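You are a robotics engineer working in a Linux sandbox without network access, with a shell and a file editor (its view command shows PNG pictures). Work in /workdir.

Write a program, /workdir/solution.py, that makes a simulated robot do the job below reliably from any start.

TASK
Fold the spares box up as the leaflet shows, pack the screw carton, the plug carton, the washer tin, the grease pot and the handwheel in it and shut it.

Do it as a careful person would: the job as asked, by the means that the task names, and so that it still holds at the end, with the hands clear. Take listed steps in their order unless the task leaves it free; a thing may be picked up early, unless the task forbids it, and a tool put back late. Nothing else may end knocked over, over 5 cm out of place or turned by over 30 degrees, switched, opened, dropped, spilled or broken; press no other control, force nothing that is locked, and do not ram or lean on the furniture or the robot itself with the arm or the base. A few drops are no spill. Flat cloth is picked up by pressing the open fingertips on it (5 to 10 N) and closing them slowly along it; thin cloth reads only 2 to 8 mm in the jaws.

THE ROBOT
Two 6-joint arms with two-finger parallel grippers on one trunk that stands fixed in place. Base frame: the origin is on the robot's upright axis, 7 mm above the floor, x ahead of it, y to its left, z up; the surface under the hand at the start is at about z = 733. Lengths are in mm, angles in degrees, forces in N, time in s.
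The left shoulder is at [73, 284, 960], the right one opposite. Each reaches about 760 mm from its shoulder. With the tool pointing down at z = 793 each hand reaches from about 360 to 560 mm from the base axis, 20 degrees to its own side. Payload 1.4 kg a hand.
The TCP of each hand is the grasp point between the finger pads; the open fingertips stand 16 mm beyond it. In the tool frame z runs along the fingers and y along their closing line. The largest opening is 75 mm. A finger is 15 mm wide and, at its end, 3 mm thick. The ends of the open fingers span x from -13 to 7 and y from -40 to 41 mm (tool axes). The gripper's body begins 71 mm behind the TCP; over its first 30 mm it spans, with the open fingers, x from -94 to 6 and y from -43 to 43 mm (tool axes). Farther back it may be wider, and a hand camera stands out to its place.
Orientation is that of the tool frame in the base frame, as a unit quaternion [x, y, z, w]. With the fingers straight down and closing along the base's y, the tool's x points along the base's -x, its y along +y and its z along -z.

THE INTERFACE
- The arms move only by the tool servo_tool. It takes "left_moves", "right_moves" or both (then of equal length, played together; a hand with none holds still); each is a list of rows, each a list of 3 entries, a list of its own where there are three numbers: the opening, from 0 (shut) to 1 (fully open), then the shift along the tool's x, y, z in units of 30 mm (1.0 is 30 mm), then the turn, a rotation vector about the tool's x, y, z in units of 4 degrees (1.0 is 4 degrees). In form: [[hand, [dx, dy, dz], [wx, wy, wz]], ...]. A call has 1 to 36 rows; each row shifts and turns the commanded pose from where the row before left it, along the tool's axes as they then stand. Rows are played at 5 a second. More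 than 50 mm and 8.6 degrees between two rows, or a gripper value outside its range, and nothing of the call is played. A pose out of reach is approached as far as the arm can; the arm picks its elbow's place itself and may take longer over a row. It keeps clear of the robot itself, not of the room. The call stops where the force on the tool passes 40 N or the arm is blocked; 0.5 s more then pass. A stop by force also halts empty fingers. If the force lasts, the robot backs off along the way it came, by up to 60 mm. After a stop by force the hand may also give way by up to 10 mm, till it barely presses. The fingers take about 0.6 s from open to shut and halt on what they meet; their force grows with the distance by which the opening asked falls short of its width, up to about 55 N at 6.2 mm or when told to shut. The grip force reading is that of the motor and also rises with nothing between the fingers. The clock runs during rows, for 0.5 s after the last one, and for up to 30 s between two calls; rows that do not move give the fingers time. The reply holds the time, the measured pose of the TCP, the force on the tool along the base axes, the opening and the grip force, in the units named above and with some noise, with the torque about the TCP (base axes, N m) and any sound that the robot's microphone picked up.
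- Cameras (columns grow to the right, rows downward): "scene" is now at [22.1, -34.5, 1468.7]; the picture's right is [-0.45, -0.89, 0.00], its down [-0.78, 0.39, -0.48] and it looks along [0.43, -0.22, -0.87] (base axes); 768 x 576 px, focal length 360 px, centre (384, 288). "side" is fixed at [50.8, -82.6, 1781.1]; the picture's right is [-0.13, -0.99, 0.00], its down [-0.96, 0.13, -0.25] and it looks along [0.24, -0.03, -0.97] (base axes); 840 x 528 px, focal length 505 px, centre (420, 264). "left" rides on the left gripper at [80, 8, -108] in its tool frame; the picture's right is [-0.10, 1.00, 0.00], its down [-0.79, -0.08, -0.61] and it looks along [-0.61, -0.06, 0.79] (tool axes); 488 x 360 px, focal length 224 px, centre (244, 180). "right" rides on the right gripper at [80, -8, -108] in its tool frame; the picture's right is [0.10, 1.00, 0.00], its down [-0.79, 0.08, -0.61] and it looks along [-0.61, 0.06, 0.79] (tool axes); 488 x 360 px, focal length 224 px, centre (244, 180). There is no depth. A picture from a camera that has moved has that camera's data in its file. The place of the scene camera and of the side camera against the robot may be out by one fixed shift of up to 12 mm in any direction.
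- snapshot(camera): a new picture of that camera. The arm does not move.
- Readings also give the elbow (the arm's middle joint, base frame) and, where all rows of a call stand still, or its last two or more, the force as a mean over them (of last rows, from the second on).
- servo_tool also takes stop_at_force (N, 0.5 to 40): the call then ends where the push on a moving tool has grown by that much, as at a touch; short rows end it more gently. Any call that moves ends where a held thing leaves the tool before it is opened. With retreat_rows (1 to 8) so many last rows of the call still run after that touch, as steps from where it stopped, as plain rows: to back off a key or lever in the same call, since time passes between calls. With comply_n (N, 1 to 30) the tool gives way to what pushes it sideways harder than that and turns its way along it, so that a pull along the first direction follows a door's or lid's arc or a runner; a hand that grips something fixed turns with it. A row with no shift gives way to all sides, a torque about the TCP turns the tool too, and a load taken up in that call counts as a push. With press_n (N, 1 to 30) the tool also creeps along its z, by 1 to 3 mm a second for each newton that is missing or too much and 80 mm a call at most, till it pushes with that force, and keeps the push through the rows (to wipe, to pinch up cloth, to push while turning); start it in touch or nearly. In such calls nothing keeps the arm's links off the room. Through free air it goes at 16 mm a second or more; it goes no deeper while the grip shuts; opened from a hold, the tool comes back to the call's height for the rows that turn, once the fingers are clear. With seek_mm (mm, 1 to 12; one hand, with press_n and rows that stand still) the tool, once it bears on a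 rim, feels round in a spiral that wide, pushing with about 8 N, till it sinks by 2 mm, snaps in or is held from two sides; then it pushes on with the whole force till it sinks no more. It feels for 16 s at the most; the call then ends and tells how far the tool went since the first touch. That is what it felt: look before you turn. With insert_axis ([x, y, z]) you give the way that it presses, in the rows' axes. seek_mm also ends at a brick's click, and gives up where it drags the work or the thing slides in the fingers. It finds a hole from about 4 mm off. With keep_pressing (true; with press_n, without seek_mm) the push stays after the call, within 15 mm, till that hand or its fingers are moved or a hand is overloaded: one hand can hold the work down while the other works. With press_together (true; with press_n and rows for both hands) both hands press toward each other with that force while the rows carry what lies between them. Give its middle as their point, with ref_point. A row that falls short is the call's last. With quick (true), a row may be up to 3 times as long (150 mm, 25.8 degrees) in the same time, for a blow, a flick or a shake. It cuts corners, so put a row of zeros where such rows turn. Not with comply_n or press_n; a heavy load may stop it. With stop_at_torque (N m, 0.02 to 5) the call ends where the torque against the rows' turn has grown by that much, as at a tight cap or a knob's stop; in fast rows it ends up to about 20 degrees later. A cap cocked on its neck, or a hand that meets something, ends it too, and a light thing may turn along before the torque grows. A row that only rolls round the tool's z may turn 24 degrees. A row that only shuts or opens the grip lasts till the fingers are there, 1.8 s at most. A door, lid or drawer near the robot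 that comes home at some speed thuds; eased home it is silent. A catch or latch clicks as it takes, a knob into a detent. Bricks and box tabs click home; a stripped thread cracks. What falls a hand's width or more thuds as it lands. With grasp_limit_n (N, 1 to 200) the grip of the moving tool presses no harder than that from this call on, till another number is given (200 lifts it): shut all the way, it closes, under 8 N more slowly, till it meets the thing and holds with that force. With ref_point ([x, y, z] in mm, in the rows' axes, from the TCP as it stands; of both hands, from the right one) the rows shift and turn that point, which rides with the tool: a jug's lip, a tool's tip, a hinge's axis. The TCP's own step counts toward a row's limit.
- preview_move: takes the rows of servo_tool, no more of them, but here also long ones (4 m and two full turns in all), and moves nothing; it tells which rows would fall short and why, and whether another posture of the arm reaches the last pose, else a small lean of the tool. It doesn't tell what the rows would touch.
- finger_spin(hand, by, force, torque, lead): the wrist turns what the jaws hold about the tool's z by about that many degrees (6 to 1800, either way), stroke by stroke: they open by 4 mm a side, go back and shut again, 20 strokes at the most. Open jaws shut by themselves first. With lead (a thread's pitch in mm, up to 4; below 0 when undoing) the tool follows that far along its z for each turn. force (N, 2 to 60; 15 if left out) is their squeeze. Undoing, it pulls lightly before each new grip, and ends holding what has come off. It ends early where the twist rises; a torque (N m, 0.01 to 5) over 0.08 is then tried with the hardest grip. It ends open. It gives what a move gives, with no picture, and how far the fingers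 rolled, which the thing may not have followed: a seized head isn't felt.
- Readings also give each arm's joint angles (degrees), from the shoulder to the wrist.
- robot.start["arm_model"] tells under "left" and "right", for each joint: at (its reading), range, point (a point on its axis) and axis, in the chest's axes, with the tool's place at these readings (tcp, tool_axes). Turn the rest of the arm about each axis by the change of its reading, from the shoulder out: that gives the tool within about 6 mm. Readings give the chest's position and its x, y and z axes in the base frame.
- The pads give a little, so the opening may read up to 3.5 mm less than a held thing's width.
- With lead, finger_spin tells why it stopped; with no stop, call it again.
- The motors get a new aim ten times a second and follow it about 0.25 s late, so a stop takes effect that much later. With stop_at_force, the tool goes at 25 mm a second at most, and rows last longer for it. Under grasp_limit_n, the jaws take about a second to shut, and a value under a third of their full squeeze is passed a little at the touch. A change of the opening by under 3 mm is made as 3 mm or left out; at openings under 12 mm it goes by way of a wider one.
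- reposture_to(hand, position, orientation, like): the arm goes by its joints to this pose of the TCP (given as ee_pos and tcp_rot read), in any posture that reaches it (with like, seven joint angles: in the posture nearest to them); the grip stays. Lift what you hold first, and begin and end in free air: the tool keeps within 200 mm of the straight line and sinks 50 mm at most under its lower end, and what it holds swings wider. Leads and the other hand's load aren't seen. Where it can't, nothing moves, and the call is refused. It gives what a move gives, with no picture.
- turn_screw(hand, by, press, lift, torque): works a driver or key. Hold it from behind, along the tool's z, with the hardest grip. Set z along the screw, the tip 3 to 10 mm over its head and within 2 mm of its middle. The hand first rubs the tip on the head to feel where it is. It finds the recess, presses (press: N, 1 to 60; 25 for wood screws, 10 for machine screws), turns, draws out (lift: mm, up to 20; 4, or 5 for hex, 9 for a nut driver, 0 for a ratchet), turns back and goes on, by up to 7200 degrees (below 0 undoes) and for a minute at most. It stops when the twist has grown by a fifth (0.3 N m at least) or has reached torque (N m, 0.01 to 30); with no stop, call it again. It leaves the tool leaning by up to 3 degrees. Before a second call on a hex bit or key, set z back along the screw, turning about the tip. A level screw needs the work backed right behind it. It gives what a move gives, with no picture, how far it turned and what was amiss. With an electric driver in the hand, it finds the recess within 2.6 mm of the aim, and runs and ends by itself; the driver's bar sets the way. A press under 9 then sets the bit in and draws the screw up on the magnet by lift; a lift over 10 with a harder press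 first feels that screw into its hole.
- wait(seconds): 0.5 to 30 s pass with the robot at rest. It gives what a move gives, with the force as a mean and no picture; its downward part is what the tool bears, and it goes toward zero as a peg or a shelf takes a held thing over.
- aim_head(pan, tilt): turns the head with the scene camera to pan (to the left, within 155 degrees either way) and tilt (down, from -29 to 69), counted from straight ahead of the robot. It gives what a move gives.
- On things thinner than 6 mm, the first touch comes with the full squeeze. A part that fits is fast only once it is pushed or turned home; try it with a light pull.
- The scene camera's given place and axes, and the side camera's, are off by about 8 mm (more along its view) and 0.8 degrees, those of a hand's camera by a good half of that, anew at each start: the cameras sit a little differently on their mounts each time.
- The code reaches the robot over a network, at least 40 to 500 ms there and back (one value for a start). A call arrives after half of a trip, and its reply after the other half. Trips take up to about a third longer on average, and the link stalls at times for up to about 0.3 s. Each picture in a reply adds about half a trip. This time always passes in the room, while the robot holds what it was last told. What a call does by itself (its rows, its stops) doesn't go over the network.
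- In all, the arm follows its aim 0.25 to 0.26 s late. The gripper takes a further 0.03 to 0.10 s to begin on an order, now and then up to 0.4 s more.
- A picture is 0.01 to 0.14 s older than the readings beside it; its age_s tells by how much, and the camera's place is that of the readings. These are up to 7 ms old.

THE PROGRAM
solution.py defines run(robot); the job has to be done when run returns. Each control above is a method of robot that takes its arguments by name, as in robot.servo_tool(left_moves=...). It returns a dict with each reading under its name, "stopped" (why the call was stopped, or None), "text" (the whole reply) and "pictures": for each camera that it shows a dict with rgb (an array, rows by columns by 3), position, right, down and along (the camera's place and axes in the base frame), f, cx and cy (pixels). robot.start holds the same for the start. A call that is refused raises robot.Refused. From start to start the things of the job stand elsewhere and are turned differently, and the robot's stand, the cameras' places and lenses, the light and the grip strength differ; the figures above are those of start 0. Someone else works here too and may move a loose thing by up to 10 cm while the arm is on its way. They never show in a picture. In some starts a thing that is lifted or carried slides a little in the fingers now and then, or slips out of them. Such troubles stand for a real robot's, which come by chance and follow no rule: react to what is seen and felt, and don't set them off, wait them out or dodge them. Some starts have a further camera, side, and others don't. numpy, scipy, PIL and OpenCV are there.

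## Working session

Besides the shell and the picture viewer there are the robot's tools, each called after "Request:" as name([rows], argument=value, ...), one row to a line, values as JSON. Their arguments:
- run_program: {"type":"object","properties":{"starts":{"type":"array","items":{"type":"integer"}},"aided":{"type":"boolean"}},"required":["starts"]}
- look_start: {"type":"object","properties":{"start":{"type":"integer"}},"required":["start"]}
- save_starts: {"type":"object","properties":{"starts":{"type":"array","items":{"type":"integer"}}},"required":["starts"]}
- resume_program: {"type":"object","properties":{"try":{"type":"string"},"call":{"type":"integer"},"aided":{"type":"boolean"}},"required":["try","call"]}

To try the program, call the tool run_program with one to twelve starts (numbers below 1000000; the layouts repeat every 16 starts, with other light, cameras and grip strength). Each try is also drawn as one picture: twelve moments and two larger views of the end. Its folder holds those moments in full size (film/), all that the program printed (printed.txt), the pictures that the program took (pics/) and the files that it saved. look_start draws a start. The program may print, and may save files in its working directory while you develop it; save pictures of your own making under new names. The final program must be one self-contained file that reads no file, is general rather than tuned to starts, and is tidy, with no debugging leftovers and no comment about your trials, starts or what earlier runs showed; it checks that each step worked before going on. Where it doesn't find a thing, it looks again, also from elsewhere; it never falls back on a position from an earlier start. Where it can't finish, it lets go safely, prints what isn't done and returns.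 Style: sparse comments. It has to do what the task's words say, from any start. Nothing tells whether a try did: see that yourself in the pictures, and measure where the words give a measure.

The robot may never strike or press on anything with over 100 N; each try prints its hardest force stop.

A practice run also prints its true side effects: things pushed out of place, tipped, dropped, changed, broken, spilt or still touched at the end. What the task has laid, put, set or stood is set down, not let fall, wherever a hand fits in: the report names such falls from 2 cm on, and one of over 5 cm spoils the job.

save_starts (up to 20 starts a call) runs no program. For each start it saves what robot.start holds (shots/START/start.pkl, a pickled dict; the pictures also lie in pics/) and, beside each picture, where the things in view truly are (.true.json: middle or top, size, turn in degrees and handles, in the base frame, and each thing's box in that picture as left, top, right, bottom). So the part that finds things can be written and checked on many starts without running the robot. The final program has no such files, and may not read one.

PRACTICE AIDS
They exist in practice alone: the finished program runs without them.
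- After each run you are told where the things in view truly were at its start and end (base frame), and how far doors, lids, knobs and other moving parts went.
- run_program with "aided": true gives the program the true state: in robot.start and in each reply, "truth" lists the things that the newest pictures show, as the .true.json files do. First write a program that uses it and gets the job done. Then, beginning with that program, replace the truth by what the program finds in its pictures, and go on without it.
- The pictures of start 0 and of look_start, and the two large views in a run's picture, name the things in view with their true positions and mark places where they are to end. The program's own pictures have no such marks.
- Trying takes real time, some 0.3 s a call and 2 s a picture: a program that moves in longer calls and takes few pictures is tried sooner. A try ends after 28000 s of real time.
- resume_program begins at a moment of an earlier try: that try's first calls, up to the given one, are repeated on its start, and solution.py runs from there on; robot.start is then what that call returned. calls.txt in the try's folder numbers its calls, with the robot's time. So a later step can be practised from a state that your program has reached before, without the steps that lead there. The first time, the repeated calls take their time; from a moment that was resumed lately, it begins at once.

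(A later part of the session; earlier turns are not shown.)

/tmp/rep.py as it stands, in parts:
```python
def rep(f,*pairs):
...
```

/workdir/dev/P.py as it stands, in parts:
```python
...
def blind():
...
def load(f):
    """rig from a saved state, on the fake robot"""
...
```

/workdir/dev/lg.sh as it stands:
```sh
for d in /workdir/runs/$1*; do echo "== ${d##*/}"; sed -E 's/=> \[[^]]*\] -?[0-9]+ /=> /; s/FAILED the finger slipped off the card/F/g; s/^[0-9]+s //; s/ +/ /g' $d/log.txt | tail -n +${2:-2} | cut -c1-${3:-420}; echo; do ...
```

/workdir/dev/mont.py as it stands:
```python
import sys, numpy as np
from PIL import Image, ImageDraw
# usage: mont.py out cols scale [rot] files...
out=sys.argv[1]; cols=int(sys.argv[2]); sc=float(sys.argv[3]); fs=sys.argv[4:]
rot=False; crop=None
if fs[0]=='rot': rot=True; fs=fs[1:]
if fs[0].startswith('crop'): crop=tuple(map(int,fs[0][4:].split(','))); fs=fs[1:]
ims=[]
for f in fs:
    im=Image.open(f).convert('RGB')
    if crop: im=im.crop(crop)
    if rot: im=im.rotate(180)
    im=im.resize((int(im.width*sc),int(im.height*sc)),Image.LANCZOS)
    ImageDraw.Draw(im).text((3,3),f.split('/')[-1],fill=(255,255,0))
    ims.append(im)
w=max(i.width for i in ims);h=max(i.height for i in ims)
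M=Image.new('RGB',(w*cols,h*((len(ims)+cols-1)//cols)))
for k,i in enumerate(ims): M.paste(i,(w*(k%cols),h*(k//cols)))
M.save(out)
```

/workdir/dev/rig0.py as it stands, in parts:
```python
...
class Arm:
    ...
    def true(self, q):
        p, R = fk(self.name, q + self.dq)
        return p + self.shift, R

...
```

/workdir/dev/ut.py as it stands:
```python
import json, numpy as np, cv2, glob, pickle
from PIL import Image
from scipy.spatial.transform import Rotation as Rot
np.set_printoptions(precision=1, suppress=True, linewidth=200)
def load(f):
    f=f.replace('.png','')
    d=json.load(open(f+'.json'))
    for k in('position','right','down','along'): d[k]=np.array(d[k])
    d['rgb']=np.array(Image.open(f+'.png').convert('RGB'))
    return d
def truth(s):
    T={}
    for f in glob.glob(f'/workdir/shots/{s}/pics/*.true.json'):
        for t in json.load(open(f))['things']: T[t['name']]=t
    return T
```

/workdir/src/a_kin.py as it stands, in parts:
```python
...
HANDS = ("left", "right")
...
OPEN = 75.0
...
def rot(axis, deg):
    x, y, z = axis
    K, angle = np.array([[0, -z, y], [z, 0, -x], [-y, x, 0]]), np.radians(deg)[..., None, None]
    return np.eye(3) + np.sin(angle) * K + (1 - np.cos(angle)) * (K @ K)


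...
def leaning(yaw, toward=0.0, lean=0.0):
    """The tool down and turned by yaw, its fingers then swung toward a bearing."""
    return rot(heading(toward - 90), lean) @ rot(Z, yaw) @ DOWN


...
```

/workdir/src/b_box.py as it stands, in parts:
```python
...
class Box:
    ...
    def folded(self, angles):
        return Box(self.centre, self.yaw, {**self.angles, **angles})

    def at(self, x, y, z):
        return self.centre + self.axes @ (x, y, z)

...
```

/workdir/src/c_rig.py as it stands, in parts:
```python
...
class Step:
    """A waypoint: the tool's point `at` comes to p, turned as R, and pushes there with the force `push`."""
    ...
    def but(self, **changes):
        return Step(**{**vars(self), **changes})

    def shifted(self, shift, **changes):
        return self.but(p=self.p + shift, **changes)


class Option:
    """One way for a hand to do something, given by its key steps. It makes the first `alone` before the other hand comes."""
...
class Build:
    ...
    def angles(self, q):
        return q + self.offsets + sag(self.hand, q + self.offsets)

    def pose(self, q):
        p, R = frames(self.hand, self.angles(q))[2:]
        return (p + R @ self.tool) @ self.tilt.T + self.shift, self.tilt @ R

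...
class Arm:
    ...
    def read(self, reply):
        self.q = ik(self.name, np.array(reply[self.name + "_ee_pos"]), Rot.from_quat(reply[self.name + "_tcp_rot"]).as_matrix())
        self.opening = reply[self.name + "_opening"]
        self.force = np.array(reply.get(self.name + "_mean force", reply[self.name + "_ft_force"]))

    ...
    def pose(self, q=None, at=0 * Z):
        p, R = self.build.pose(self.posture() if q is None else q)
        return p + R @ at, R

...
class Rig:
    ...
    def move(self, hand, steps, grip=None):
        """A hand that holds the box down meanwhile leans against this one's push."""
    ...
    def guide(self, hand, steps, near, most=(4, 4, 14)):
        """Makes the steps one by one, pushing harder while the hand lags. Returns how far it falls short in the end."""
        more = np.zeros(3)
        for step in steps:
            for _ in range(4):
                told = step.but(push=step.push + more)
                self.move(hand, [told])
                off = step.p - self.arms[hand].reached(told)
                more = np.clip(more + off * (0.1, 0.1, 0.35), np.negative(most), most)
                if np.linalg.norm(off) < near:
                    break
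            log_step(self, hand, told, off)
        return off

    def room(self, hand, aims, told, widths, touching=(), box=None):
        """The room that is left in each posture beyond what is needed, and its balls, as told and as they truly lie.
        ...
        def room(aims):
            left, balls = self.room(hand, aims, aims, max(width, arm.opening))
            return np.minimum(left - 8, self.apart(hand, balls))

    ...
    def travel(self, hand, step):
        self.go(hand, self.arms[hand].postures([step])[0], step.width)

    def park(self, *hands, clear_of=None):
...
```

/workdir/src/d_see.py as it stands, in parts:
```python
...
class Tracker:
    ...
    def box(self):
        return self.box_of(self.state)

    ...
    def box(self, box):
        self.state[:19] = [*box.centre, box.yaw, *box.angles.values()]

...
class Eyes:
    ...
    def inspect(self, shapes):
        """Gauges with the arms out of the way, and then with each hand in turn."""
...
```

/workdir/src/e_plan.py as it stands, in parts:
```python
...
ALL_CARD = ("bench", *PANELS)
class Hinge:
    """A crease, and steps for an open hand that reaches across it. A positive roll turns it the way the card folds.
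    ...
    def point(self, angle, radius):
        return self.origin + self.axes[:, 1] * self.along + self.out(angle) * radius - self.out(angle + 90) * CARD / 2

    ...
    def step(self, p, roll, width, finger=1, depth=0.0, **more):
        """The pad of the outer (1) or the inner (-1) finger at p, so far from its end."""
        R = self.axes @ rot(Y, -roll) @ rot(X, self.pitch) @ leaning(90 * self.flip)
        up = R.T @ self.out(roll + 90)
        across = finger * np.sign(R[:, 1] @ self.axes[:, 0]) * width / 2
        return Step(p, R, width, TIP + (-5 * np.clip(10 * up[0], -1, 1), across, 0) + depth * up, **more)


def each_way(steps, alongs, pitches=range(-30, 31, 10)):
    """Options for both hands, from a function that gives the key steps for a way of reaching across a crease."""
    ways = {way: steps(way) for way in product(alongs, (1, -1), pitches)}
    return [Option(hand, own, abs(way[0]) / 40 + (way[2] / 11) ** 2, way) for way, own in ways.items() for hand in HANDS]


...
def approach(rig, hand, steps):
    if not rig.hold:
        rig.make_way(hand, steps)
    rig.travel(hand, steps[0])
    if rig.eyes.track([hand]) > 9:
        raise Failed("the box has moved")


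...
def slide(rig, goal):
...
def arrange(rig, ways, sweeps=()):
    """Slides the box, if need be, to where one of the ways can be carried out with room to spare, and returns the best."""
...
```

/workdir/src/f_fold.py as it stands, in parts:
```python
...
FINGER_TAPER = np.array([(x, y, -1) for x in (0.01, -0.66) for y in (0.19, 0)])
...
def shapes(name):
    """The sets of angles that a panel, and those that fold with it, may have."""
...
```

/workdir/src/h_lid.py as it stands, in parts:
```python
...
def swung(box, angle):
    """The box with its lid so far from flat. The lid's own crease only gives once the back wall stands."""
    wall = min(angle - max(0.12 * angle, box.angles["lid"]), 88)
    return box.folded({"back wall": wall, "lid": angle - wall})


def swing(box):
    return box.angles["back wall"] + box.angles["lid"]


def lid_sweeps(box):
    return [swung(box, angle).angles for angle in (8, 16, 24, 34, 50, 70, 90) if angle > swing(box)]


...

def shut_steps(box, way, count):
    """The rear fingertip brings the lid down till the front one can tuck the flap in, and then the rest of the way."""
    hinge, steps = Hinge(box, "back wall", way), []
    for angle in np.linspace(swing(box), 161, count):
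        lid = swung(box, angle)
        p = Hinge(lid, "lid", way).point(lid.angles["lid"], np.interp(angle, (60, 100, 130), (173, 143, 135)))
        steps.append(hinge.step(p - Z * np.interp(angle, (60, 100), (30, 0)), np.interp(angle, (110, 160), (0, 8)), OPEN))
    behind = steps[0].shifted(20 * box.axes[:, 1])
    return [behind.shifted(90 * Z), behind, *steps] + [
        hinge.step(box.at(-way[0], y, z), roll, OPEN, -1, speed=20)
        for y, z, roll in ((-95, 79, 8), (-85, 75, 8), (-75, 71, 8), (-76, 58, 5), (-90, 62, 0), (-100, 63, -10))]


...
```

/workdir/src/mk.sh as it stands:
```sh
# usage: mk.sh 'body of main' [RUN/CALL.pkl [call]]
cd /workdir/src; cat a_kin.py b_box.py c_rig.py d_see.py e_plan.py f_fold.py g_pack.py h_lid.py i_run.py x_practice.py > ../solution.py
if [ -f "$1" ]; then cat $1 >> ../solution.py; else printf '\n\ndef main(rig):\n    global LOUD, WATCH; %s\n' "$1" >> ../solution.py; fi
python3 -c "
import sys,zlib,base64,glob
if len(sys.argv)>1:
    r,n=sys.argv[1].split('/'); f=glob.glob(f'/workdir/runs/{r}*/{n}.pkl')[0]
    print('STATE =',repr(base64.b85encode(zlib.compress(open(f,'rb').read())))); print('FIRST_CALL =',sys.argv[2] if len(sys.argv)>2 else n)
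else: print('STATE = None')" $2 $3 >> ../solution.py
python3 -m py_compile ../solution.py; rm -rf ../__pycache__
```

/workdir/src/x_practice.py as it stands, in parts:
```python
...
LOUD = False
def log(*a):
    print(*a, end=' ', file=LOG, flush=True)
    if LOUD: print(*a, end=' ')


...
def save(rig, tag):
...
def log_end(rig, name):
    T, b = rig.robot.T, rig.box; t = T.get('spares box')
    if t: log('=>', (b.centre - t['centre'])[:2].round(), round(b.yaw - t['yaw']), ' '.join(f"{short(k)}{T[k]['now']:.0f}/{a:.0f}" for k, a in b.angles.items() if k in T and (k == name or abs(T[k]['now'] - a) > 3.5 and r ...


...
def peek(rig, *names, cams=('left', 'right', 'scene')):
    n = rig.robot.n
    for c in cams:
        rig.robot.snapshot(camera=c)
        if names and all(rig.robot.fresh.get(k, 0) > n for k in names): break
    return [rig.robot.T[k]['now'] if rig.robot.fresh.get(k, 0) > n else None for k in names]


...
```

```bash
cd /workdir && for n in 83 86 87 88; do echo "== $n"; cut -c1-260 runs/0${n}_start12/printed.txt | tail -22; done; sed -n '/^def shut_step/,$p' runs/088_start12/solution.py | head -50
```

```text
== 83
SHOW  ([428.0, -112.0], 29.0, 0) [ 440.9 -116.2  739.4] 28.8 fw=89/89 wt=84/84 iw=96/96 l=9/9 lf=90/90 ls=91/91 llw=85/86 lbe=88/88 rlw=93/93 rfe=90/90
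fit [24, 10, 0] SHOW  ([431.0, -107.0], 30.0, 0) [ 448.8 -116.2  739.4] 25.5 fw=89/89 wt=85/85 iw=94/94 l=9/9 lf=90/90 ls=91/91 llw=85/85 lbe=87/87 rlw=93/93 rfe=90/90
<over@24>
right -6.561697789199706 (-40, -1, -30)
DRIFT right [-0.5 -0.5  0.6  1.5  0.2 -0.5] [-0.4 -0.6  0.5  1.3  0.1 -0.5] [None, None, 80.8, None, None] [ 1. -1. -0.] [426.0, -94.0]
<near@31>
[None, None, 80.8, None, None] [ 1. -1.  1.] [426.0, -94.0]
[None, None, 80.8, None, None] [-0. -1.  1.] [426.0, -94.0]
landed
[None, None, 80.8, None, None] [2. 2. 3.] [426.0, -94.0]
[None, None, 80.8, None, None] [ 0.  1. -2.] [426.0, -94.0]
[None, None, 80.8, None, None] [ 1.  1. -1.] [426.0, -94.0]
[None, None, 80.8, None, None] [ 3. -1.  1.] [426.0, -94.0]
[None, None, 80.8, None, None] [ 4. -2.  2.] [426.0, -94.0]
[None, None, 80.8, None, None] [ 2. -1.  0.] [426.0, -94.0]
[8.7, None, None, None, None] [24.  2. 29.] [426.0, -94.0]
[8.7, None, None, None, None] [27.  3. 31.] [426.0, -94.0]
[None, None, 80.8, None, None] [2. 2. 2.] [426.0, -94.0]
[None, None, 80.8, None, None] [-0. -0.  1.] [426.0, -94.0]
SHOW  ([426.0, -94.0], 31.0, 0) [438.7 -97.7 739.4] 31.2 fw=89/89 wt=85/85 iw=94/94 bw=9/7 l=9/6 lf=81/81 ls=91/91 llw=85/85 lbe=85/85 rs=89/89 rlw=93/93 rfe=90/90 rbe=90/91
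<shut@85>
== 86
[73.0, 100.3] [-0. -2. -5.] 66 [422.0, -112.0] [ 0.  8. 74.]
[74.4, 106.8] [-0. -1. -3.] 61 [422.0, -112.0] [-0.  7. 72.]
[75.1, 111.0] [-0.  1. -2.] 58 [422.0, -112.0] [-0.  7. 71.]
[79.3, 110.9] [-1. -1. -7.] 58 [422.0, -112.0] [-0.  7. 66.]
[85.4, 110.7] [-1. -1. -3.] 58 [422.0, -112.0] [-1.  6. 58.]
[83.5, 100.2] [ -0. -12.  -8.] 74 [423.0, -113.0] [-1.  9. 63.]
[84.5, 100.2] [ -1. -13. -20.] 74 [423.0, -113.0] [-1.  9. 62.]
[84.9, 100.2] [ -1. -13. -20.] 74 [423.0, -113.0] [-1.  9. 61.]
[87.6, 102.1] [ -0. -15. -15.] 74 [423.0, -114.0] [-1.  9. 57.]
[81.0, 100.2] [ 0. -8. -1.] 75 [423.0, -114.0] [-0.  9. 67.]
[57.4, 100.2] [-0.  0.  2.] 75 [423.0, -114.0] [  0.  79. 120.]
SHOW  ([423.0, -114.0], 31.0, 0) [ 435.1 -117.3  739.6] 31.0 fw=89/89 wt=91/91 iw=88/88 bw=59/59 l=57/57 lf=100/98 ls=89/89 llw=88/88 rs=89/89 rlw=93/93
<shut@28>
== 87
13
<err@30>

ERR KeyError('spares box') ['main:1594', 'go:1587']
== 88
[87.2, 82.4, 92.5] [ -1.  -1. -11.] 75
[86.9, 80.5, 92.9] [ -2. -16. -15.] 75
[86.9, 80.6, 93.1] [ -2. -16. -28.] 74
[86.9, 80.7, 93.3] [ -2. -16. -29.] 74
[87.7, 94.5, 92.8] [ -2.  -5. -22.] 73
[84.4, 69.8, 93.3] [-0. -6.  0.] 75
SHOW  ([436.0, -132.0], 31.0, 0) [ 448.3 -136.   739.5] 30.8 fw=89/89 wt=93/93 iw=86/86 bw=84/84 l=70/70 lf=93/93 ls=90/89 llw=88/88 rs=90/90
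<shut@18>
def shut_step(box, way, angle, width=OPEN):
    """The rear fingertip on the lid, the front one hanging before the flap."""
    hinge, lid = Hinge(box, "back wall", way), swung(box, angle)
    p = Hinge(lid, "lid", way).point(lid.angles["lid"], np.interp(angle, (60, 100, 130, 160), (173, 143, 135, 118))) - Z * np.interp(angle, (60, 100), (30, 0))
    return hinge.step(p, np.interp(angle, (110, 160), (0, 15)), width)


def shuttings(box):
    options = []
    for way in product((-40, 0, 40), (1, -1), range(-30, 31, 15)):
        steps = [shut_step(box, way, angle) for angle in (box.angles["back wall"] + box.angles["lid"], 110, 180)]
        behind = steps[0].but(p=steps[0].p + 20 * box.axes[:, 1])
        options += [Option(hand, [behind.but(p=behind.p + 80 * Z), behind, *steps], abs(way[0]) / 20 + abs(way[2]) / 8, way) for hand in HANDS]
    return options

np.set_printoptions(precision=1, suppress=True, linewidth=200)
import pickle, os


class Spy:
    """Passes calls on, keeps the truth and the numbers of the calls."""
    def __init__(s, robot): s.robot, s.start, s.Refused, s.n, s.T, s.fresh, s.last = robot, robot.start, robot.Refused, 0, {}, {}, None
    def __getattr__(s, name):
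        def call(**k):
            s.n += 1; s.last = r = getattr(s.robot, name)(**k)
            if name == 'snapshot':
                for t in r.get('truth', []): k = t['name'].replace('spares box ', ''); s.T[k] = t; s.fresh[k] = s.n
            if r.get('stopped'): print(f'[{s.n} STOP {r["stopped"][:110]}]', end=' ')
            for line in r['text'].split('\n'):
                if 'sound' in line.lower() or 'heard' in line.lower(): print(f'[{s.n} {line[:90]}]', end=' ')
            return r
        return call


def save(rig, eyes, tag):
    S = dict(arms=rig.arms, box=rig.box, bench=rig.bench, walls=rig.walls), {k: (s.foot, s.yaw) for k, s in rig.spares.items()}, dict(tracker=eyes.tracker, casts=eyes.casts, mounts=eyes.mounts)
    def flat(o):
        if isinstance(o, dict): return {k: flat(v) for k, v in o.items()}
        if isinstance(o, (Arm, Box, Tracker, Build)): return {'__c': type(o).__name__, **flat(vars(o))}
        return o
    pickle.dump([flat(x) for x in S], open(f'{tag}.pkl', 'wb')); print(f'<{tag}@{rig.robot.n}>')


def begin(robot, state=None):
    if 't' not in robot.start: robot.start = robot.wait(seconds=0.5)
    rig = Rig(Spy(robot)); eyes = rig.eyes = Eyes(rig)
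    if state:
        def un(o):
            if not isinstance(o, dict): return o
            d = {k: un(v) for k, v in o.items()}
```

```bash
cd /workdir && cat dev/rep.py dev/P.py dev/dry.py mk.sh dev/dall.sh 2>/dev/null | head -150
```

```text
def rep(f,*pairs):
    s=open('/workdir/src/'+f).read()
    for a,b in zip(pairs[::2],pairs[1::2]):
        if isinstance(a,tuple):
            i=s.index(a[0]); j=s.index(a[1],i+1) if a[1] else len(s); s=s[:i]+b+s[j:]
        else:
            assert s.count(a)==1,(s.count(a),a); s=s.replace(a,b)
    open('/workdir/src/'+f,'w').write(s)
import sys,pickle,time,os
sys.dont_write_bytecode=True
for _f in ('a_kin','b_box','c_rig','d_see','e_plan','f_fold','g_pack','h_lid','i_run','x_practice'): exec(compile(open(f'/workdir/src/{_f}.py').read(),f'/workdir/src/{_f}.py','exec'))
from ut import truth
class Fake:
    class Refused(Exception): pass
    def __init__(s,n):
        s.start=pickle.load(open(f'/workdir/shots/{n}/start.pkl','rb')); s.r={k:v for k,v in s.start.items() if k!='arm_model'}; s.r['text']=''; s.rows=0
    def put(s,h,q): p,R=frames(h,q)[2:]; s.r[h+'_ee_pos']=p;s.r[h+'_tcp_rot']=Rot.from_matrix(R).as_quat()
    def servo_tool(s,**k):
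        s.rows+=len(k.get('left_moves') or k['right_moves'])+3
        for h in HANDS: s.put(h,s.rig.arms[h].aim)
        return s.r
    def __getattr__(s,n): return lambda **k:s.r
def scene(n):
    """rig for a layout, in the true frame"""
    R=Fake(n); R.rig=rig=Rig(Spy(R)); T=truth(n); b=T['spares box']; z=b['foot_top_z'][0]; rig.box=Box([*b['centre'][:2],z],b['yaw'])
    v=View('scene',R.start['pictures']['scene']); rig.bench,rig.walls=find_room(v,v.lens(np.zeros(7)),z)
    m,A,h=rig.walls[2]; B=rig.bench[0][1]
    u=(np.array(T['leaflet']['centre'])@B)[1] if 'leaflet' in T else (rig.bench[0][0]@B)[1]-rig.bench[0][2][1]+570
    rig.walls[2]=(m+B[:,1]*(u-m@B[:,1]),A,h)
    for a in rig.arms.values(): a.doubt=0
    for k,s in spares().items():
        if k in T: s.foot,s.yaw=np.r_[T[k]['centre'][:2],z],T[k]['yaw']; rig.spares[k]=s
    rig.B=B; rig.byaw=bearing(B[:,0]); rig.wall=(rig.bench[0][0]@B)[0]+rig.bench[0][2][0]
    return rig
def blind():
    global FLEX,LOUD,save,deliver,log_end
    FLEX=FLEX*0; LOUD=True; save=lambda rig,tag:log(tag); log_end=lambda *a:0
    Eyes.track=Eyes.gauge=Eyes.count_spares=lambda *a,**k:0
    Eyes.inspect=lambda e,s:e.rig.park(*HANDS)
    def deliver(rig,name,goals):
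        sp=rig.spares[name]
        for i in range(5):
            t=transfers(rig,name,goals)
            if t: sp.foot=sp.foot+t[0].steps[2].p-t[0].way.p; sp.yaw=rig.box.yaw+90; log(round(float(t[0].merit))); return
            d=draws(rig,name); log('draw')
            if not d: break
            sp.foot=sp.foot+d[0].steps[2].p-d[0].way.p
        log('CANNOT PACK'); sp.foot=goals[0]
def load(f):
    """rig from a saved state, on the fake robot"""
    import base64,zlib,glob
    global FIRST_CALL
    r,n=f.split('/'); f=glob.glob(f'/workdir/runs/{r}*/{n}.pkl')[0]; FIRST_CALL=int(n)
    R=Fake(0); R.rig=rig=begin(R,base64.b85encode(zlib.compress(open(f,'rb').read())))
    for h in HANDS: R.put(h,rig.arms[h].q)
    return rig
import P,sys
P.blind()
for n in sys.argv[1:]:
    rig=P.scene(int(n)); print(f'\n== {n} wall {rig.wall:.0f} yaw {rig.byaw:.0f}',rig.box.centre,end='')
    try: P.job(rig,0,int(P.os.environ.get("TO",99)))
    except P.Failed as e: print('ERR',e)
    print('calls',rig.robot.n,'time',rig.robot.robot.rows/5)
cd /workdir/dev; export OMP_NUM_THREADS=1 OPENBLAS_NUM_THREADS=1
echo "$@" | tr ' ' '\n' | xargs -P2 -I{} sh -c 'python3 dry.py {} > /tmp/dry{}.txt 2>&1'
for n in "$@"; do sed -E 's/peak[0-9]+,-?[0-9]N //g; s/\([-0-9, ]+\) //g; s/slid . 0 0 //g; s/slid . 0 /hop/g; s/75.0 //g; s/#[0-9]+ //; s/^[0-9]+s //; s/place [-0-9inf]+->[-0-9]+ />/; s/plan(-[0-9]+) (.) +[-0-9,]* /\1\2 /g; s/FAILED the hands cannot get at the box//; s/(screw|plug|washer|grease) //g; s/\[.*\]//' /tmp/dry$n.txt | tr '\n' ' ' | cut -c1-520; echo; done
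```

```bash
cd /workdir && sed -n '/^class Eyes/,$p' src/d_see.py
```

```text
class Eyes:
    """Keeps the rig's knowledge of the box, the spares and its own arms up to date."""

    def __init__(self, rig):
        self.rig, self.tracker = rig, Tracker()
        self.casts, self.mounts = {}, {hand: [] for hand in HANDS}

    def view(self, camera):
        arms, reply = self.rig.arms, self.rig.robot.wait(seconds=0.5)
        view = View(camera, self.rig.robot.snapshot(camera=camera)["pictures"][camera], self.casts.get(camera))
        self.casts[camera] = view.cast
        for arm in arms.values():
            arm.read(reply)
            centres, radii = arm.build.balls(arm.q[None], arm.opening)
            view.arms.append((centres[0], radii))
        if camera in HANDS:
            mounts = self.mounts[camera]
            if len(mounts) < 7 and arms[camera].opening > OPEN - 1:
                mounts.append(mount_error(view))
            view.q, view.mount = arms[camera].posture(), np.median(mounts, 0)
        return view

    def fitted(self, views, box, *doubts):
        """What the tracker would make of these pictures, starting from this box, and how many points then agree."""
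        tracker = deepcopy(self.tracker)
        tracker.box = box
        tracker.doubt(*doubts)
        return tracker, sum(map(tracker.update, views))

    def believe(self, tracker, agreeing):
        self.tracker, self.rig.box = tracker, tracker.box
        for hand, arm in self.rig.arms.items():
            arm.build = tracker.build(hand)
        return agreeing

    def locate(self, view, box):
        fits = (self.fitted([view], each, 12, 2) for each in [box] + find_box(view, self.tracker.lens(view), box))
        return max(fits, key=lambda fit: fit[1])

    def track(self, hands=(), shift=3, turn=1):
        """Finds the box again, which has most likely moved no further than this. Returns how far it has."""
        box, views = self.rig.box, [self.view(camera) for camera in ("scene", *hands)]
        tracker, agreeing = self.fitted(views, box, shift, turn)
        if not agreeing or views[0].misfit(tracker.lens(views[0]), tracker.box) > 0.04:
            log('LOST', agreeing, round(views[0].misfit(tracker.lens(views[0]), tracker.box), 3))
            tracker, agreeing = self.fitted(views, self.locate(views[0], box)[0].box, 12, 3)
        if not agreeing:
            raise Failed("the box is not to be seen")
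        self.believe(tracker, agreeing)
        return box.distance(tracker.box)

    def gauge(self, shapes, views=()):
        """Finds out which of these sets of angles the box has."""
        views, names = views or [self.view(camera) for camera in ("scene", *HANDS)], list(shapes[0])
        drift = dict.fromkeys(list(PANELS)[1:], 1)
        tracker, agreeing = self.fitted(views, self.rig.box, 8, 3, {**drift, **dict.fromkeys(names, 20)})
        if agreeing < 40:
            log('GLOST', agreeing)
            tracker = self.fitted(views, self.locate(views[0], self.rig.box)[0].box, 8, 3, {**drift, **dict.fromkeys(names, 20)})[0]
        box, lenses, moving = tracker.box, [tracker.lens(view) for view in views], borne_by(names)
        clears = [view.past_arms(lens) for view, lens in zip(views, lenses)]

        @cache
        def score(angles):
            shape = box.folded(dict(zip(names, angles)))
            return sum(view.likeness(lens, clear, shape, moving) for view, lens, clear in zip(views, lenses, clears))

        best = [tuple(shape[name] for name in names) for shape in (*shapes, box.angles)]
        for step in (2, 1, 1):
            best = [near for angles in sorted(set(best), key=score)[-5:] for near in product(*((a - step, a, a + step) for a in angles))]
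        box = self.rig.box.moved(box.centre, box.yaw).folded(dict(zip(names, max(best, key=score))))
        self.believe(*self.fitted(views, box, 8, 3, {**drift, **dict.fromkeys(names, 1.5)}))
        log_gauge(self, names, views, box)

    def inspect(self, shapes):
        """Gauges with the arms out of the way, and then with each hand in turn."""
        rig = self.rig
        rig.park(*HANDS)
        views, target = [self.view("scene")], np.mean([rig.box.outline(name).mean(0) for name in shapes[0]], 0)
        for hand in HANDS:
            for option in self.lookouts([hand], [target])[:3]:
                with suppress(Failed):
                    rig.travel(hand, option.steps[0])
                    views.append(self.view(hand))
                    break
            rig.park(hand)
        self.gauge(shapes, views)

    def survey(self):
        rig, blank = self.rig, Box((400, 0, BENCH_HEIGHT), 0)
        for pan, tilt in ((-5, 62), (15, 66), (-25, 55)):
            rig.robot.aim_head(pan=pan, tilt=tilt)
            view = self.view("scene")
            rig.bench, rig.walls = find_room(view, self.tracker.lens(view), BENCH_HEIGHT)
            rig.park(*HANDS)
            tracker, agreeing = self.locate(self.view("scene"), blank)
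            if agreeing > 60:
                break
        else:
            raise Failed("the flat box is not to be seen")
        self.believe(tracker, agreeing)
        self.look_round()
        for hand in HANDS:
            self.calibrate(hand)
        self.look_round()
        for name in spares().keys() - rig.spares.keys():
            self.search(name)

    def look_round(self):
        rig, view = self.rig, self.view("scene")
        self.believe(*self.fitted([view], rig.box))
        rig.bench, rig.walls = find_room(view, self.tracker.lens(view), rig.box.centre[2])
        for name in spares():
            self.spot(name, view)

    def count_spares(self):
        if self.rig.spares:
            self.rig.park(*HANDS)
            view = self.glance("scene")
            for name in self.rig.spares:
                self.spot(name, view, 260)

    def glance(self, camera):
        view = self.view(camera)
        self.believe(*self.fitted([view], self.rig.box, 1, 0.4))
        return view

    def spot(self, name, view, size=None):
        """Looks for a spare on a square round its last place, or on all of the bench."""
        rig = self.rig
        spare, z = rig.spares.get(name) or spares()[name], rig.box.centre[2]
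        found = spare.find(view, self.tracker.lens(view), spare.foot if size else np.array([480, -80, z]), size or 760, rig.walls)
        if found:
            (x, y, _), spare.yaw = found
            spare.foot, rig.spares[name] = np.array([x, y, z + CARD * rig.box.holds(found[0])]), spare
        return bool(found)

    def search(self, name):
        rig = self.rig
        rig.park(*HANDS)
        if self.spot(name, self.glance("scene")):
            return
        for x, y in ((0, -300), (0, 0), (150, -450), (-100, -450), (180, -150), (-150, -150)):
            for option in self.lookouts(HANDS, [rig.box.at(x, y, 0)], 60)[:1]:
                with suppress(Failed):
                    rig.travel(option.hand, option.steps[0])
                    if self.spot(name, self.glance(option.hand)) or self.spot(name, self.glance("scene")):
                        return
        raise Failed(f"the {name} is not to be seen")

    def lookouts(self, hands, targets, count=150):
        """Free postures from which a hand's camera sees one of these points."""
        rng, options = np.random.default_rng(0), []
        for hand, target, _ in product(hands, targets, range(count)):
            R = leaning(*rng.uniform(0, (360, 360, 38)))
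            sight = R @ (-0.45, 0, 0.89)
            if sight[2] < -0.65:
                options.append(Option(hand, [Step(target - sight * rng.uniform(230, 330), R, OPEN, np.array(MOUNTS[hand][0]))]))
        return [option for option in self.rig.rate(options) if option.merit > -10 and self.rig.apart(option.hand, option.balls)[0] > 12]

    def calibrate(self, hand):
        rig, arm = self.rig, self.rig.arms[hand]
        targets = [rig.box.at(x, y, 0) for x, y in ((-90, -120), (90, -120), (100, 100), (0, -100))]
        goals = arm.postures([option.steps[0] for option in self.lookouts([hand], targets)])
        visited, good = [], 0
        while good < 6:
            if len(visited) >= min(len(goals), 14):
                raise Failed(f"the {hand} camera does not find the box")
            novelty = np.linalg.norm(goals[:, None] - visited, axis=2).min(1) if visited else -np.abs(goals - goals.mean(0)).sum(1)
            visited.append(goals[novelty.argmax()])
            with suppress(Failed):
                rig.go(hand, visited[-1], OPEN)
                good += self.believe(*self.fitted([self.view(hand)], rig.box)) > 25
        rig.park(hand)
        arm.doubt = 0.0
```

```bash
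cd /workdir/dev && cat > /tmp/e.py <<'E'
from rep import rep
rep('h_lid.py', ('def shut_steps', None), '''def on_lid(box, way, angle, radius, roll, **more):
    """The rear fingertip on the lid, while the front one hangs before the flap."""
    lid = swung(box, angle)
    return Hinge(box, "back wall", way).step(Hinge(lid, "lid", way).point(lid.angles["lid"], radius), roll, OPEN, **more)


def lowering_steps(box, way, count):
    steps = [on_lid(box, way, angle, np.interp(angle, (60, 100, 130), (173, 143, 135)), np.interp(angle, (110, 155), (0, -3)))
             .shifted(-Z * np.interp(angle, (60, 100), (30, 0))) for angle in np.linspace(min(swing(box), 140), 155, count)]
    behind = steps[0].shifted(20 * box.axes[:, 1])
    return [behind.shifted(90 * Z), behind, *steps]


def tucking_steps(box, way):
    """The front finger takes the flap past the inner wall and rolls up out of the way; the rear one presses the lid home."""
    return [on_lid(box, way, angle, radius, roll, push=box.axes @ (0, back, -down), speed=20) for angle, radius, roll, back, down in (
        (155, 115, -3, 3, 1), (155, 96, -3, 7, 3), (163, 96, 5, 7, 2), (171, 96, 12, 6, 2), (173, 100, -2, 0, 3), (180, 108, -12, 0, 7))]


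def backings(box):
    """The ways to put shut fingers behind the back wall, so that the box cannot slide."""
    options, back = [], box.axes[:, 1]
    for x, yaw, pitch, roll in product((-50, 0, 50), range(0, 360, 30), (0, -17, -34), (-25, 0, 25)):
        R = rot(X, pitch) @ rot(Y, roll) @ leaning(yaw)
        overhang = (np.vstack([FINGER_TAPER, FINGER_TAPER * (1, -1, 1)]) @ -R[1]).max()
        touch = Step(box.at(x, 101 + 30 * max(overhang, 0), 22), box.axes @ R, 0, speed=30)
        beside = touch.shifted(14 * back)
        steps = [beside.shifted(70 * Z), beside, touch.but(push=-6 * back), touch.but(push=-back)]
        options += [Option(hand, steps, abs(roll) / 10 + 8 * max(overhang, 0)) for hand in HANDS]
    return options, ("back wall", "lid"), swung(box, 155).angles


def shut_lid(rig, name):
    def ways(box):
        options = each_way(lambda way: lowering_steps(box, way, 3) + tucking_steps(box, way)[1::2], (-30, 0, 30))
        for option in options:
            option.alone = 4
        return (options, ALL_CARD, {"back wall": 0, name: 0}), backings(box)

    work, hold = arrange(rig, ways, lid_sweeps(rig.box))
    hand, steps = work.hand, tucking_steps(rig.box, work.way)
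    approach(rig, hand, work.steps)
    rig.move(hand, lowering_steps(rig.box, work.way, 10))
    rig.box = swung(rig.box, 155)
    rig.travel(hold.hand, hold.steps[0])
    rig.move(hold.hand, hold.steps[1::2])
    rig.hold = hold
    save(rig, 'near')
    rig.guide(hand, steps, 3, (3, 0, 7))
    rig.hold = None
    rig.move(hold.hand, hold.steps[1::-1])
    rig.move(hand, [steps[-1].but(push=-14 * Z, hold=3), steps[-1].but(push=0 * Z), steps[-1].shifted(120 * Z, push=0 * Z)])
    rig.box = rig.box.folded({"back wall": 90, name: 90})
''')
rep('c_rig.py', 'if np.linalg.norm(off) < near:', 'if np.linalg.norm(off * np.sign(most)) < near:')
E
python3 -c "import sys; sys.path.insert(0,'.'); exec(open('/tmp/e.py').read())"
cat > /tmp/t.py <<'E'
import P,time
P.blind()
rig=P.load('101_start12/1024')
print(rig.box.centre, rig.box.yaw, {k:round(v) for k,v in rig.box.angles.items()})
t=time.time()
P.shut_lid(rig,'lid'); print(time.time()-t, rig.robot.n)
E
PYTHONPATH=. python3 /tmp/t.py; cat ../mk.sh
```

```text
Traceback (most recent call last):
  File "/tmp/t.py", line 1, in <module>
    import P,time
  File "/workdir/dev/P.py", line 3, in <module>
    for _f in ('a_kin','b_box','c_rig','d_see','e_plan','f_fold','g_pack','h_lid','i_run','x_practice'): exec(compile(open(f'/workdir/src/{_f}.py').read(),f'/workdir/src/{_f}.py','exec'))
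                                                                                                         ~~~~^^^^^^^^^^^^^^^^^^^^^^^^^^^^^^^^^^^^^^^^^^^^^^^^^^^^^^^^^^^^^^^^^^^^^^^^^^^^^^
  File "/workdir/src/a_kin.py", line 8, in <module>
    import cv2
ModuleNotFoundError: No module named 'cv2'
cat: ../mk.sh: No such file or directory
```

```bash
cd /workdir/dev && python3 - < /tmp/t.py
```

```text
[443.2 -82.2 740. ] 20.982250667930245 {'base': 0, 'front wall': 90, 'wall top': 81, 'inner wall': 100, 'back wall': 35, 'lid': 4, 'lid flap': 70, 'left side': 90, 'left lid wing': 90, 'left front ear': 81, 'left back ear': 83, 'right side': 89, 'right lid wing': 95, 'right front ear': 82, 'right back ear': 81}
plan-12 r (30, -1, -30) -0,115 near 0.411144495010376 1039
```

```bash
cd /workdir/src && cat > /tmp/m.py <<'E'


def main(rig):
    global LOUD, WATCH
    WATCH = ('back wall', 'lid', 'lid flap')
    shut_lid(rig, 'lid')
    save(rig, 'shut')
    log('\n', peek(rig, *WATCH))
    rig.park(*HANDS)
    log('\n', peek(rig, *WATCH))
    rig.robot.wait(seconds=30)
    log('\n', peek(rig, *WATCH))
    rig.eyes.inspect(shapes('lid')); log_end(rig, 'lid')
E
sh mk.sh /tmp/m.py 101_start12/1024
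```

```text
(no output)
```

Request:
resume_program(try="101_start12", call=1024, aided=true)

```text
start 12: the program ran to its end; ended at 2096 s after 36 calls; force stops 1, the hardest at 48 N; side effects: spares back is still touched; spares lid is still touched; spares flap is still touched; picture: runs/102_start12/film.png
truly, at the start (base frame, mm): spares box middle [340.0, 34.0, 742.0], turned 44.0 degrees; screw carton middle [490.0, -228.0, 752.0], turned -105.0 degrees; spares box inside top [339.0, 35.0, 744.0], turned 44.0 degrees; plug carton middle [673.0, -34.0, 752.0], turned -43.0 degrees; washer tin middle [559.0, -162.0, 751.0], turned 178.0 degrees; grease pot middle [594.0, -225.0, 753.0], turned -139.0 degrees; handwheel middle [603.0, 69.0, 753.0], turned 52.0 degrees; spares box back wall middle [259.0, 117.0, 742.0], turned to -0.0 degrees (shut 90.0, open 0.0); spares box left front ear middle [332.0, -138.0, 742.0], turned to -0.0 degrees (shut 90.0, open 0.0); spares box right side middle [430.0, 122.0, 742.0], turned to 0.0 degrees (shut 90.0, open 0.0); spares box right back ear middle [349.0, 205.0, 742.0], turned to 0.0 degrees (shut 90.0, open 0.0); leaflet middle [459.0, 287.0, 888.0], turned -51.0 degrees; spares box left side middle [250.0, -54.0, 742.0], turned to 0.0 degrees (shut 90.0, open 0.0); spares box left back ear middle [169.0, 29.0, 742.0], turned to 0.0 degrees (shut 90.0, open 0.0); spares box front wall middle [421.0, -49.0, 742.0], turned to -0.0 degrees (shut 90.0, open 0.0); spares box lid middle [181.0, 196.0, 742.0], turned to 0.0 degrees (shut 90.0, open 0.0)
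truly, at the end (base frame, mm): spares box middle [430.0, -52.0, 762.0], turned 19.0 degrees; screw carton middle [377.0, -59.0, 772.0], turned -70.0 degrees; spares box inside top [429.0, -50.0, 763.0], turned 19.0 degrees; plug carton middle [465.0, -21.0, 771.0], turned -73.0 degrees; washer tin middle [352.0, -10.0, 759.0], turned -104.0 degrees; grease pot middle [409.0, 18.0, 760.0], turned -92.0 degrees; handwheel middle [475.0, 33.0, 761.0], turned 43.0 degrees; spares box back wall middle [399.0, 39.0, 766.0], turned to 85.9 degrees (shut 90.0, open 0.0); spares box lid flap middle [452.0, -117.0, 858.0], turned to 56.8 degrees (shut 90.0, open 0.0); spares box wall top middle [455.0, -124.0, 829.0], turned to 79.4 degrees (shut 90.0, open 0.0); spares box inner wall middle [455.0, -125.0, 805.0], turned to 99.6 degrees (shut 90.0, open 0.0); spares box left back ear middle [330.0, 11.0, 767.0], turned to 89.3 degrees (shut 90.0, open 0.0); spares box front wall middle [457.0, -132.0, 805.0], turned to 89.5 degrees (shut 90.0, open 0.0); spares box left front ear middle [388.0, -152.0, 805.0], turned to 89.6 degrees (shut 90.0, open 0.0); spares box right back ear middle [471.0, 59.0, 767.0], turned to 89.3 degrees (shut 90.0, open 0.0); spares box lid middle [422.0, -27.0, 829.0], turned to 79.2 degrees (shut 90.0, open 0.0)
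truly, parts that move: spares box back wall turns from 90 (shut) to 0 (open) degrees: -0 at the start, -0 to 90.5 on the way, 85.9 at the end; spares box left front ear turns from 90 (shut) to 0 (open) degrees: -0 at the start, -0 to 89.9 on the way, 89.6 at the end; spares box right side turns from 90 (shut) to 0 (open) degrees: 0 at the start, 0 to 90.1 on the way, 88.7 at the end; spares box right back ear turns from 90 (shut) to 0 (open) degrees: 0 at the start, 0 to 89.8 on the way, 89.3 at the end; spares box left side turns from 90 (shut) to 0 (open) degrees: 0 at the start, 0 to 90.5 on the way, 89.3 at the end; spares box left back ear turns from 90 (shut) to 0 (open) degrees: 0 at the start, 0 to 90 on the way, 89.3 at the end; spares box front wall turns from 90 (shut) to 0 (open) degrees: -0 at the start, -0 to 89.9 on the way, 89.5 at the end; spares box lid turns from 90 (shut) to 0 (open) degrees: 0 at the start, -1.1 to 86.7 on the way, 79.2 at the end
ERR Failed('the arms were stopped: stopped in row 4 (right hand): the force on the tool passed its limit at 48 N (the readings are from after the stop); the commanded pose is now the measured one') ['shut_lid:1927', 'guide:445', 'move:437', 'play:428']
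```

```bash
cd /workdir; sh dev/lg.sh 102 1 300; ls runs/102_start12/pics | grep png | tr '\n' ' '
```

```text
== 102_start12
plan-12 r (30, -1, -30) -0,115 <near@1034> 
 [84.2, 69.6, 55.8] off [ -2. -5. -21.] P [-0. 3. -8.] [430.0, -77.0] 
 [86.7, 86.4, 56.1] off [ -1. -3. -20.] P [ -0. 7. -10.] [427.0, -67.0] 
 [86.7, 86.5, 55.9] off [ -3. 1. -23.] P [-1. 8. -9.] [429.0, -68.0] 
 [86.7, 86.5, 55.4] off [ -4. 2. -21.] P [-3. 7. -9.] [429.0, -63.0] 
 [86.8, 86.7, 54.3] off [ -6. -12. -35.] P [ -3. 1. -10.] [428.0, -59.0] [1060 STOP stopped in row 4 (right hand): the force on the tool passed its limit ] [] <err@1060> ERR Failed('the arms were stopped: stopped in row 4 (right hand): the force on the tool passed its limit at 48 N (the readings are

1099_scene.png 1101_right.png 1110_right.png 1115_right.png 1120_right.png 1125_right.png 1130_right.png 
```

```bash
cd /workdir; ls runs/102_start12/film; cd runs/102_start12; python3 ../../dev/mont.py ../../v/a.png 3 0.9 pics/1110_right.png pics/1115_right.png pics/1130_right.png
```

```text
00_1219s.png
01_1286s.png
02_1356s.png
03_1436s.png
04_1513s.png
05_1596s.png
06_1682s.png
07_1772s.png
08_1868s.png
09_1969s.png
10_2049s.png
11_2096s.png
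```

View /workdir/v/a.png

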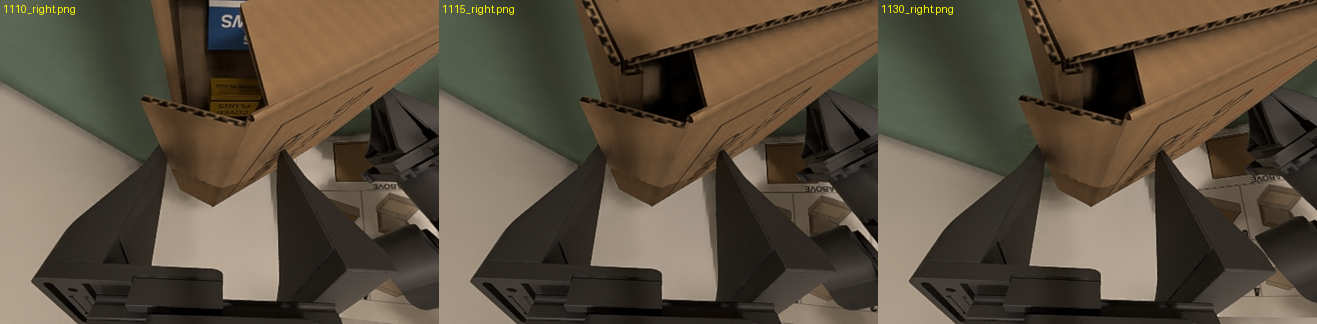

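```bash
cd /workdir; python3 - <<'E'
from PIL import Image
im=Image.open('runs/102_start12/film/11_2096s.png'); print(im.size)
w,h=im.size
im.crop((w*0.15,h*0.1,w*0.9,h*0.7)).resize((1000,600),Image.LANCZOS).save('v/a.png')
E
tail -28 runs/102_start12/calls.txt | cut -c1-200
```

```text
(640, 400)
1033 2066.3 s servo_tool
1034 2070.1 s servo_tool
1035 2072.0 s servo_tool
1036 2073.2 s servo_tool
1037 2074.1 s servo_tool
1038 2075.1 s servo_tool
1039 2075.3 s snapshot
1040 2077.2 s servo_tool
1041 2078.1 s servo_tool
1042 2079.1 s servo_tool
1043 2080.1 s servo_tool
1044 2080.3 s snapshot
1045 2082.0 s servo_tool
1046 2083.0 s servo_tool
1047 2083.9 s servo_tool
1048 2084.9 s servo_tool
1049 2085.1 s snapshot
1050 2086.8 s servo_tool
1051 2087.7 s servo_tool
1052 2088.6 s servo_tool
1053 2089.6 s servo_tool
1054 2089.8 s snapshot
1055 2091.7 s servo_tool
1056 2092.6 s servo_tool
1057 2093.6 s servo_tool
1058 2094.5 s servo_tool
1059 2094.8 s snapshot
1060 2096.3 s servo_tool
```

View /workdir/v/a.png

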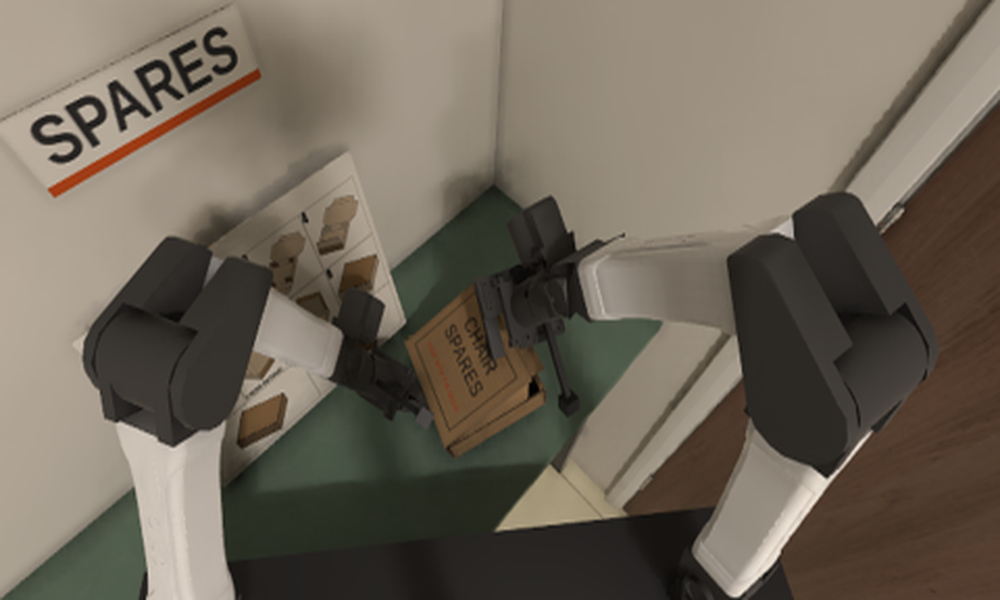

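```bash
cd /workdir/dev && python3 - <<'E'
import P,json,glob
import numpy as np
for f in ('101_start12/1032','102/1034','102/1060'):
    rig=P.load(f); b=rig.box
    print(f)
    for h,a in rig.arms.items():
        L=lambda p:((p-b.centre)@b.axes).round()
        print(' ',h,'tip',L(a.pose(at=P.TIP)[0]),'aim',L(a.pose(a.aim,P.TIP)[0]),'q',a.q,'q-told',a.q-a.told,'F',a.force@b.axes, 'room',rig.room(h,a.q[None],a.q[None],a.opening,P.ALL_CARD,b.folded({'back wall':0,'lid':0}))[0])
print(P.Q_LOW,P.Q_HIGH)
for f in sorted(glob.glob('../runs/102*/pics/*right.true.json')):
    T={t['name'].replace('spares box ',''):t for t in json.load(open(f))['things']}
    c=json.load(open(f.replace('.true','')))
    print(f[-21:],T['spares box']['centre'],T['spares box']['tilt'],c.get('position'))
E
```

```text
101_start12/1032
  left tip [-74. 561. 276.] aim [-73. 561. 275.] q [-44.7 -30.3 114.8  80.2  90.5   0.1] q-told [ 0.6  0.4  0.3 -0.2  0.9  0.5] F [ 0.3 -0.2 -0.6] room [23.1]
  right tip [-23. -66.  96.] aim [-26. -71.  93.] q [ 17.1  19.8 116.4  15.9  80.2   0.4] q-told [ 0.6 -1.4  0.5 -1.4 -0.3  0.6] F [1.1 1.1 1.8] room [68.]
102/1034
  left tip [  1. 100.  25.] aim [  0. 101.  22.] q [ 25.2  40.3 114.    3.7  65.3  74.2] q-told [-0.3 -0.9  0.9 -0.1 -0.2 -0.1] F [-0.7  1.8  0.7] room [18.5]
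  right tip [-23. -53. 126.] aim [-26. -66. 113.] q [ 23.2  16.1 113.2  22.2  90.4   1.4] q-told [ 0.4 -2.5 -0.6  0.6 -2.6  1.9] F [-1.6 -0.   6.7] room [68.]
102/1060
  left tip [  7. 123.  10.] aim [  7. 123.  10.] q [ 23.6  40.5 114.1   8.1  69.1  73.5] q-told [0. 0. 0. 0. 0. 0.] F [ 0.6 -0.   0.7] room [6.9]
  right tip [-16. -22. 105.] aim [-16. -22. 105.] q [ 25.3  19.  115.3  15.8  86.8   8.6] q-told [0. 0. 0. 0. 0. 0.] F [-0.7 -2.2  6.8] room [68.]
[-148.  -88.   30.  -88.    2. -118.] [173. 118. 175.  88. 178. 118.]
```

```bash
cd /workdir/dev && python3 - <<'E'
from rep import rep
rep('h_lid.py', 'np.interp(angle, (60, 100, 130), (173, 143, 135)), np.interp(angle, (110, 155), (0, -3)))','np.interp(angle, (60, 100), (173, 149)), np.interp(angle, (110, 155), (0, -8)))',
 '(155, 115, -3, 3, 1), (155, 96, -3, 7, 3)','(155, 122, -8, 0, 1), (155, 108, -6, 4, 2), (155, 96, -3, 7, 3)')
E
cd ../src; sh mk.sh /tmp/m.py 101_start12/1024
```

```text
(no output)
```

Request:
resume_program(try="101_start12", call=1024, aided=true)

```text
start 12: the program ran to its end; ended at 2166 s after 59 calls; force stops 0; side effects: none; picture: runs/103_start12/film.png
truly, at the start (base frame, mm): spares box middle [340.0, 34.0, 742.0], turned 44.0 degrees; screw carton middle [490.0, -228.0, 752.0], turned -105.0 degrees; spares box inside top [339.0, 35.0, 744.0], turned 44.0 degrees; plug carton middle [673.0, -34.0, 752.0], turned -43.0 degrees; washer tin middle [559.0, -162.0, 751.0], turned 178.0 degrees; grease pot middle [594.0, -225.0, 753.0], turned -139.0 degrees; handwheel middle [603.0, 69.0, 753.0], turned 52.0 degrees; spares box back wall middle [259.0, 117.0, 742.0], turned to -0.0 degrees (shut 90.0, open 0.0); spares box left front ear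 middle [332.0, -138.0, 742.0], turned to -0.0 degrees (shut 90.0, open 0.0); spares box right side middle [430.0, 122.0, 742.0], turned to 0.0 degrees (shut 90.0, open 0.0); spares box right back ear middle [349.0, 205.0, 742.0], turned to 0.0 degrees (shut 90.0, open 0.0); leaflet middle [459.0, 287.0, 888.0], turned -51.0 degrees; spares box left side middle [250.0, -54.0, 742.0], turned to 0.0 degrees (shut 90.0, open 0.0); spares box left back ear middle [169.0, 29.0, 742.0], turned to 0.0 degrees (shut 90.0, open 0.0); spares box front wall middle [421.0, -49.0, 742.0], turned to -0.0 degrees (shut 90.0, open 0.0); spares box lid middle [181.0, 196.0, 742.0], turned to 0.0 degrees (shut 90.0, open 0.0)
truly, at the end (base frame, mm): spares box middle [404.0, -170.0, 742.0], turned 25.0 degrees; screw carton middle [365.0, -212.0, 755.0], turned -64.0 degrees; spares box inside top [404.0, -168.0, 744.0], turned 25.0 degrees; plug carton middle [451.0, -169.0, 755.0], turned -65.0 degrees; washer tin middle [321.0, -138.0, 754.0], turned -97.0 degrees; grease pot middle [376.0, -104.0, 756.0], turned -84.0 degrees; handwheel middle [440.0, -83.0, 756.0], turned 49.0 degrees; spares box left side middle [312.0, -213.0, 767.0], turned to 89.3 degrees (shut 90.0, open 0.0); spares box left lid wing middle [257.0, -86.0, 862.0], turned to 89.1 degrees (shut 90.0, open 0.0); leaflet middle [474.0, 278.0, 888.0], turned -51.0 degrees; spares box wall top middle [442.0, -250.0, 792.0], turned to 79.4 degrees (shut 90.0, open 0.0); spares box left back ear middle [299.0, -120.0, 767.0], turned to 85.8 degrees (shut 90.0, open 0.0); spares box inner wall middle [441.0, -247.0, 768.0], turned to 99.6 degrees (shut 90.0, open 0.0); spares box front wall middle [444.0, -253.0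, 767.0], turned to 89.5 degrees (shut 90.0, open 0.0); spares box lid flap middle [332.0, -18.0, 953.0], turned to 50.5 degrees (shut 90.0, open 0.0); spares box lid middle [338.0, -29.0, 853.0], turned to 39.5 degrees (shut 90.0, open 0.0)
truly, parts that move: spares box back wall turns from 90 (shut) to 0 (open) degrees: -0 at the start, -0 to 90.5 on the way, 34.4 at the end; spares box left front ear turns from 90 (shut) to 0 (open) degrees: -0 at the start, -0 to 89.6 on the way, 89.6 at the end; spares box right side turns from 90 (shut) to 0 (open) degrees: 0 at the start, 0 to 89 on the way, 89 at the end; spares box right back ear turns from 90 (shut) to 0 (open) degrees: 0 at the start, 0 to 90 on the way, 84 at the end; spares box left side turns from 90 (shut) to 0 (open) degrees: 0 at the start, 0 to 89.3 on the way, 89.3 at the end; spares box left back ear turns from 90 (shut) to 0 (open) degrees: 0 at the start, 0 to 90 on the way, 85.8 at the end; spares box front wall turns from 90 (shut) to 0 (open) degrees: -0 at the start, -0 to 89.5 on the way, 89.5 at the end; spares box lid turns from 90 (shut) to 0 (open) degrees: 0 at the start, 0 to 90.6 on the way, 39.5 at the end
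```

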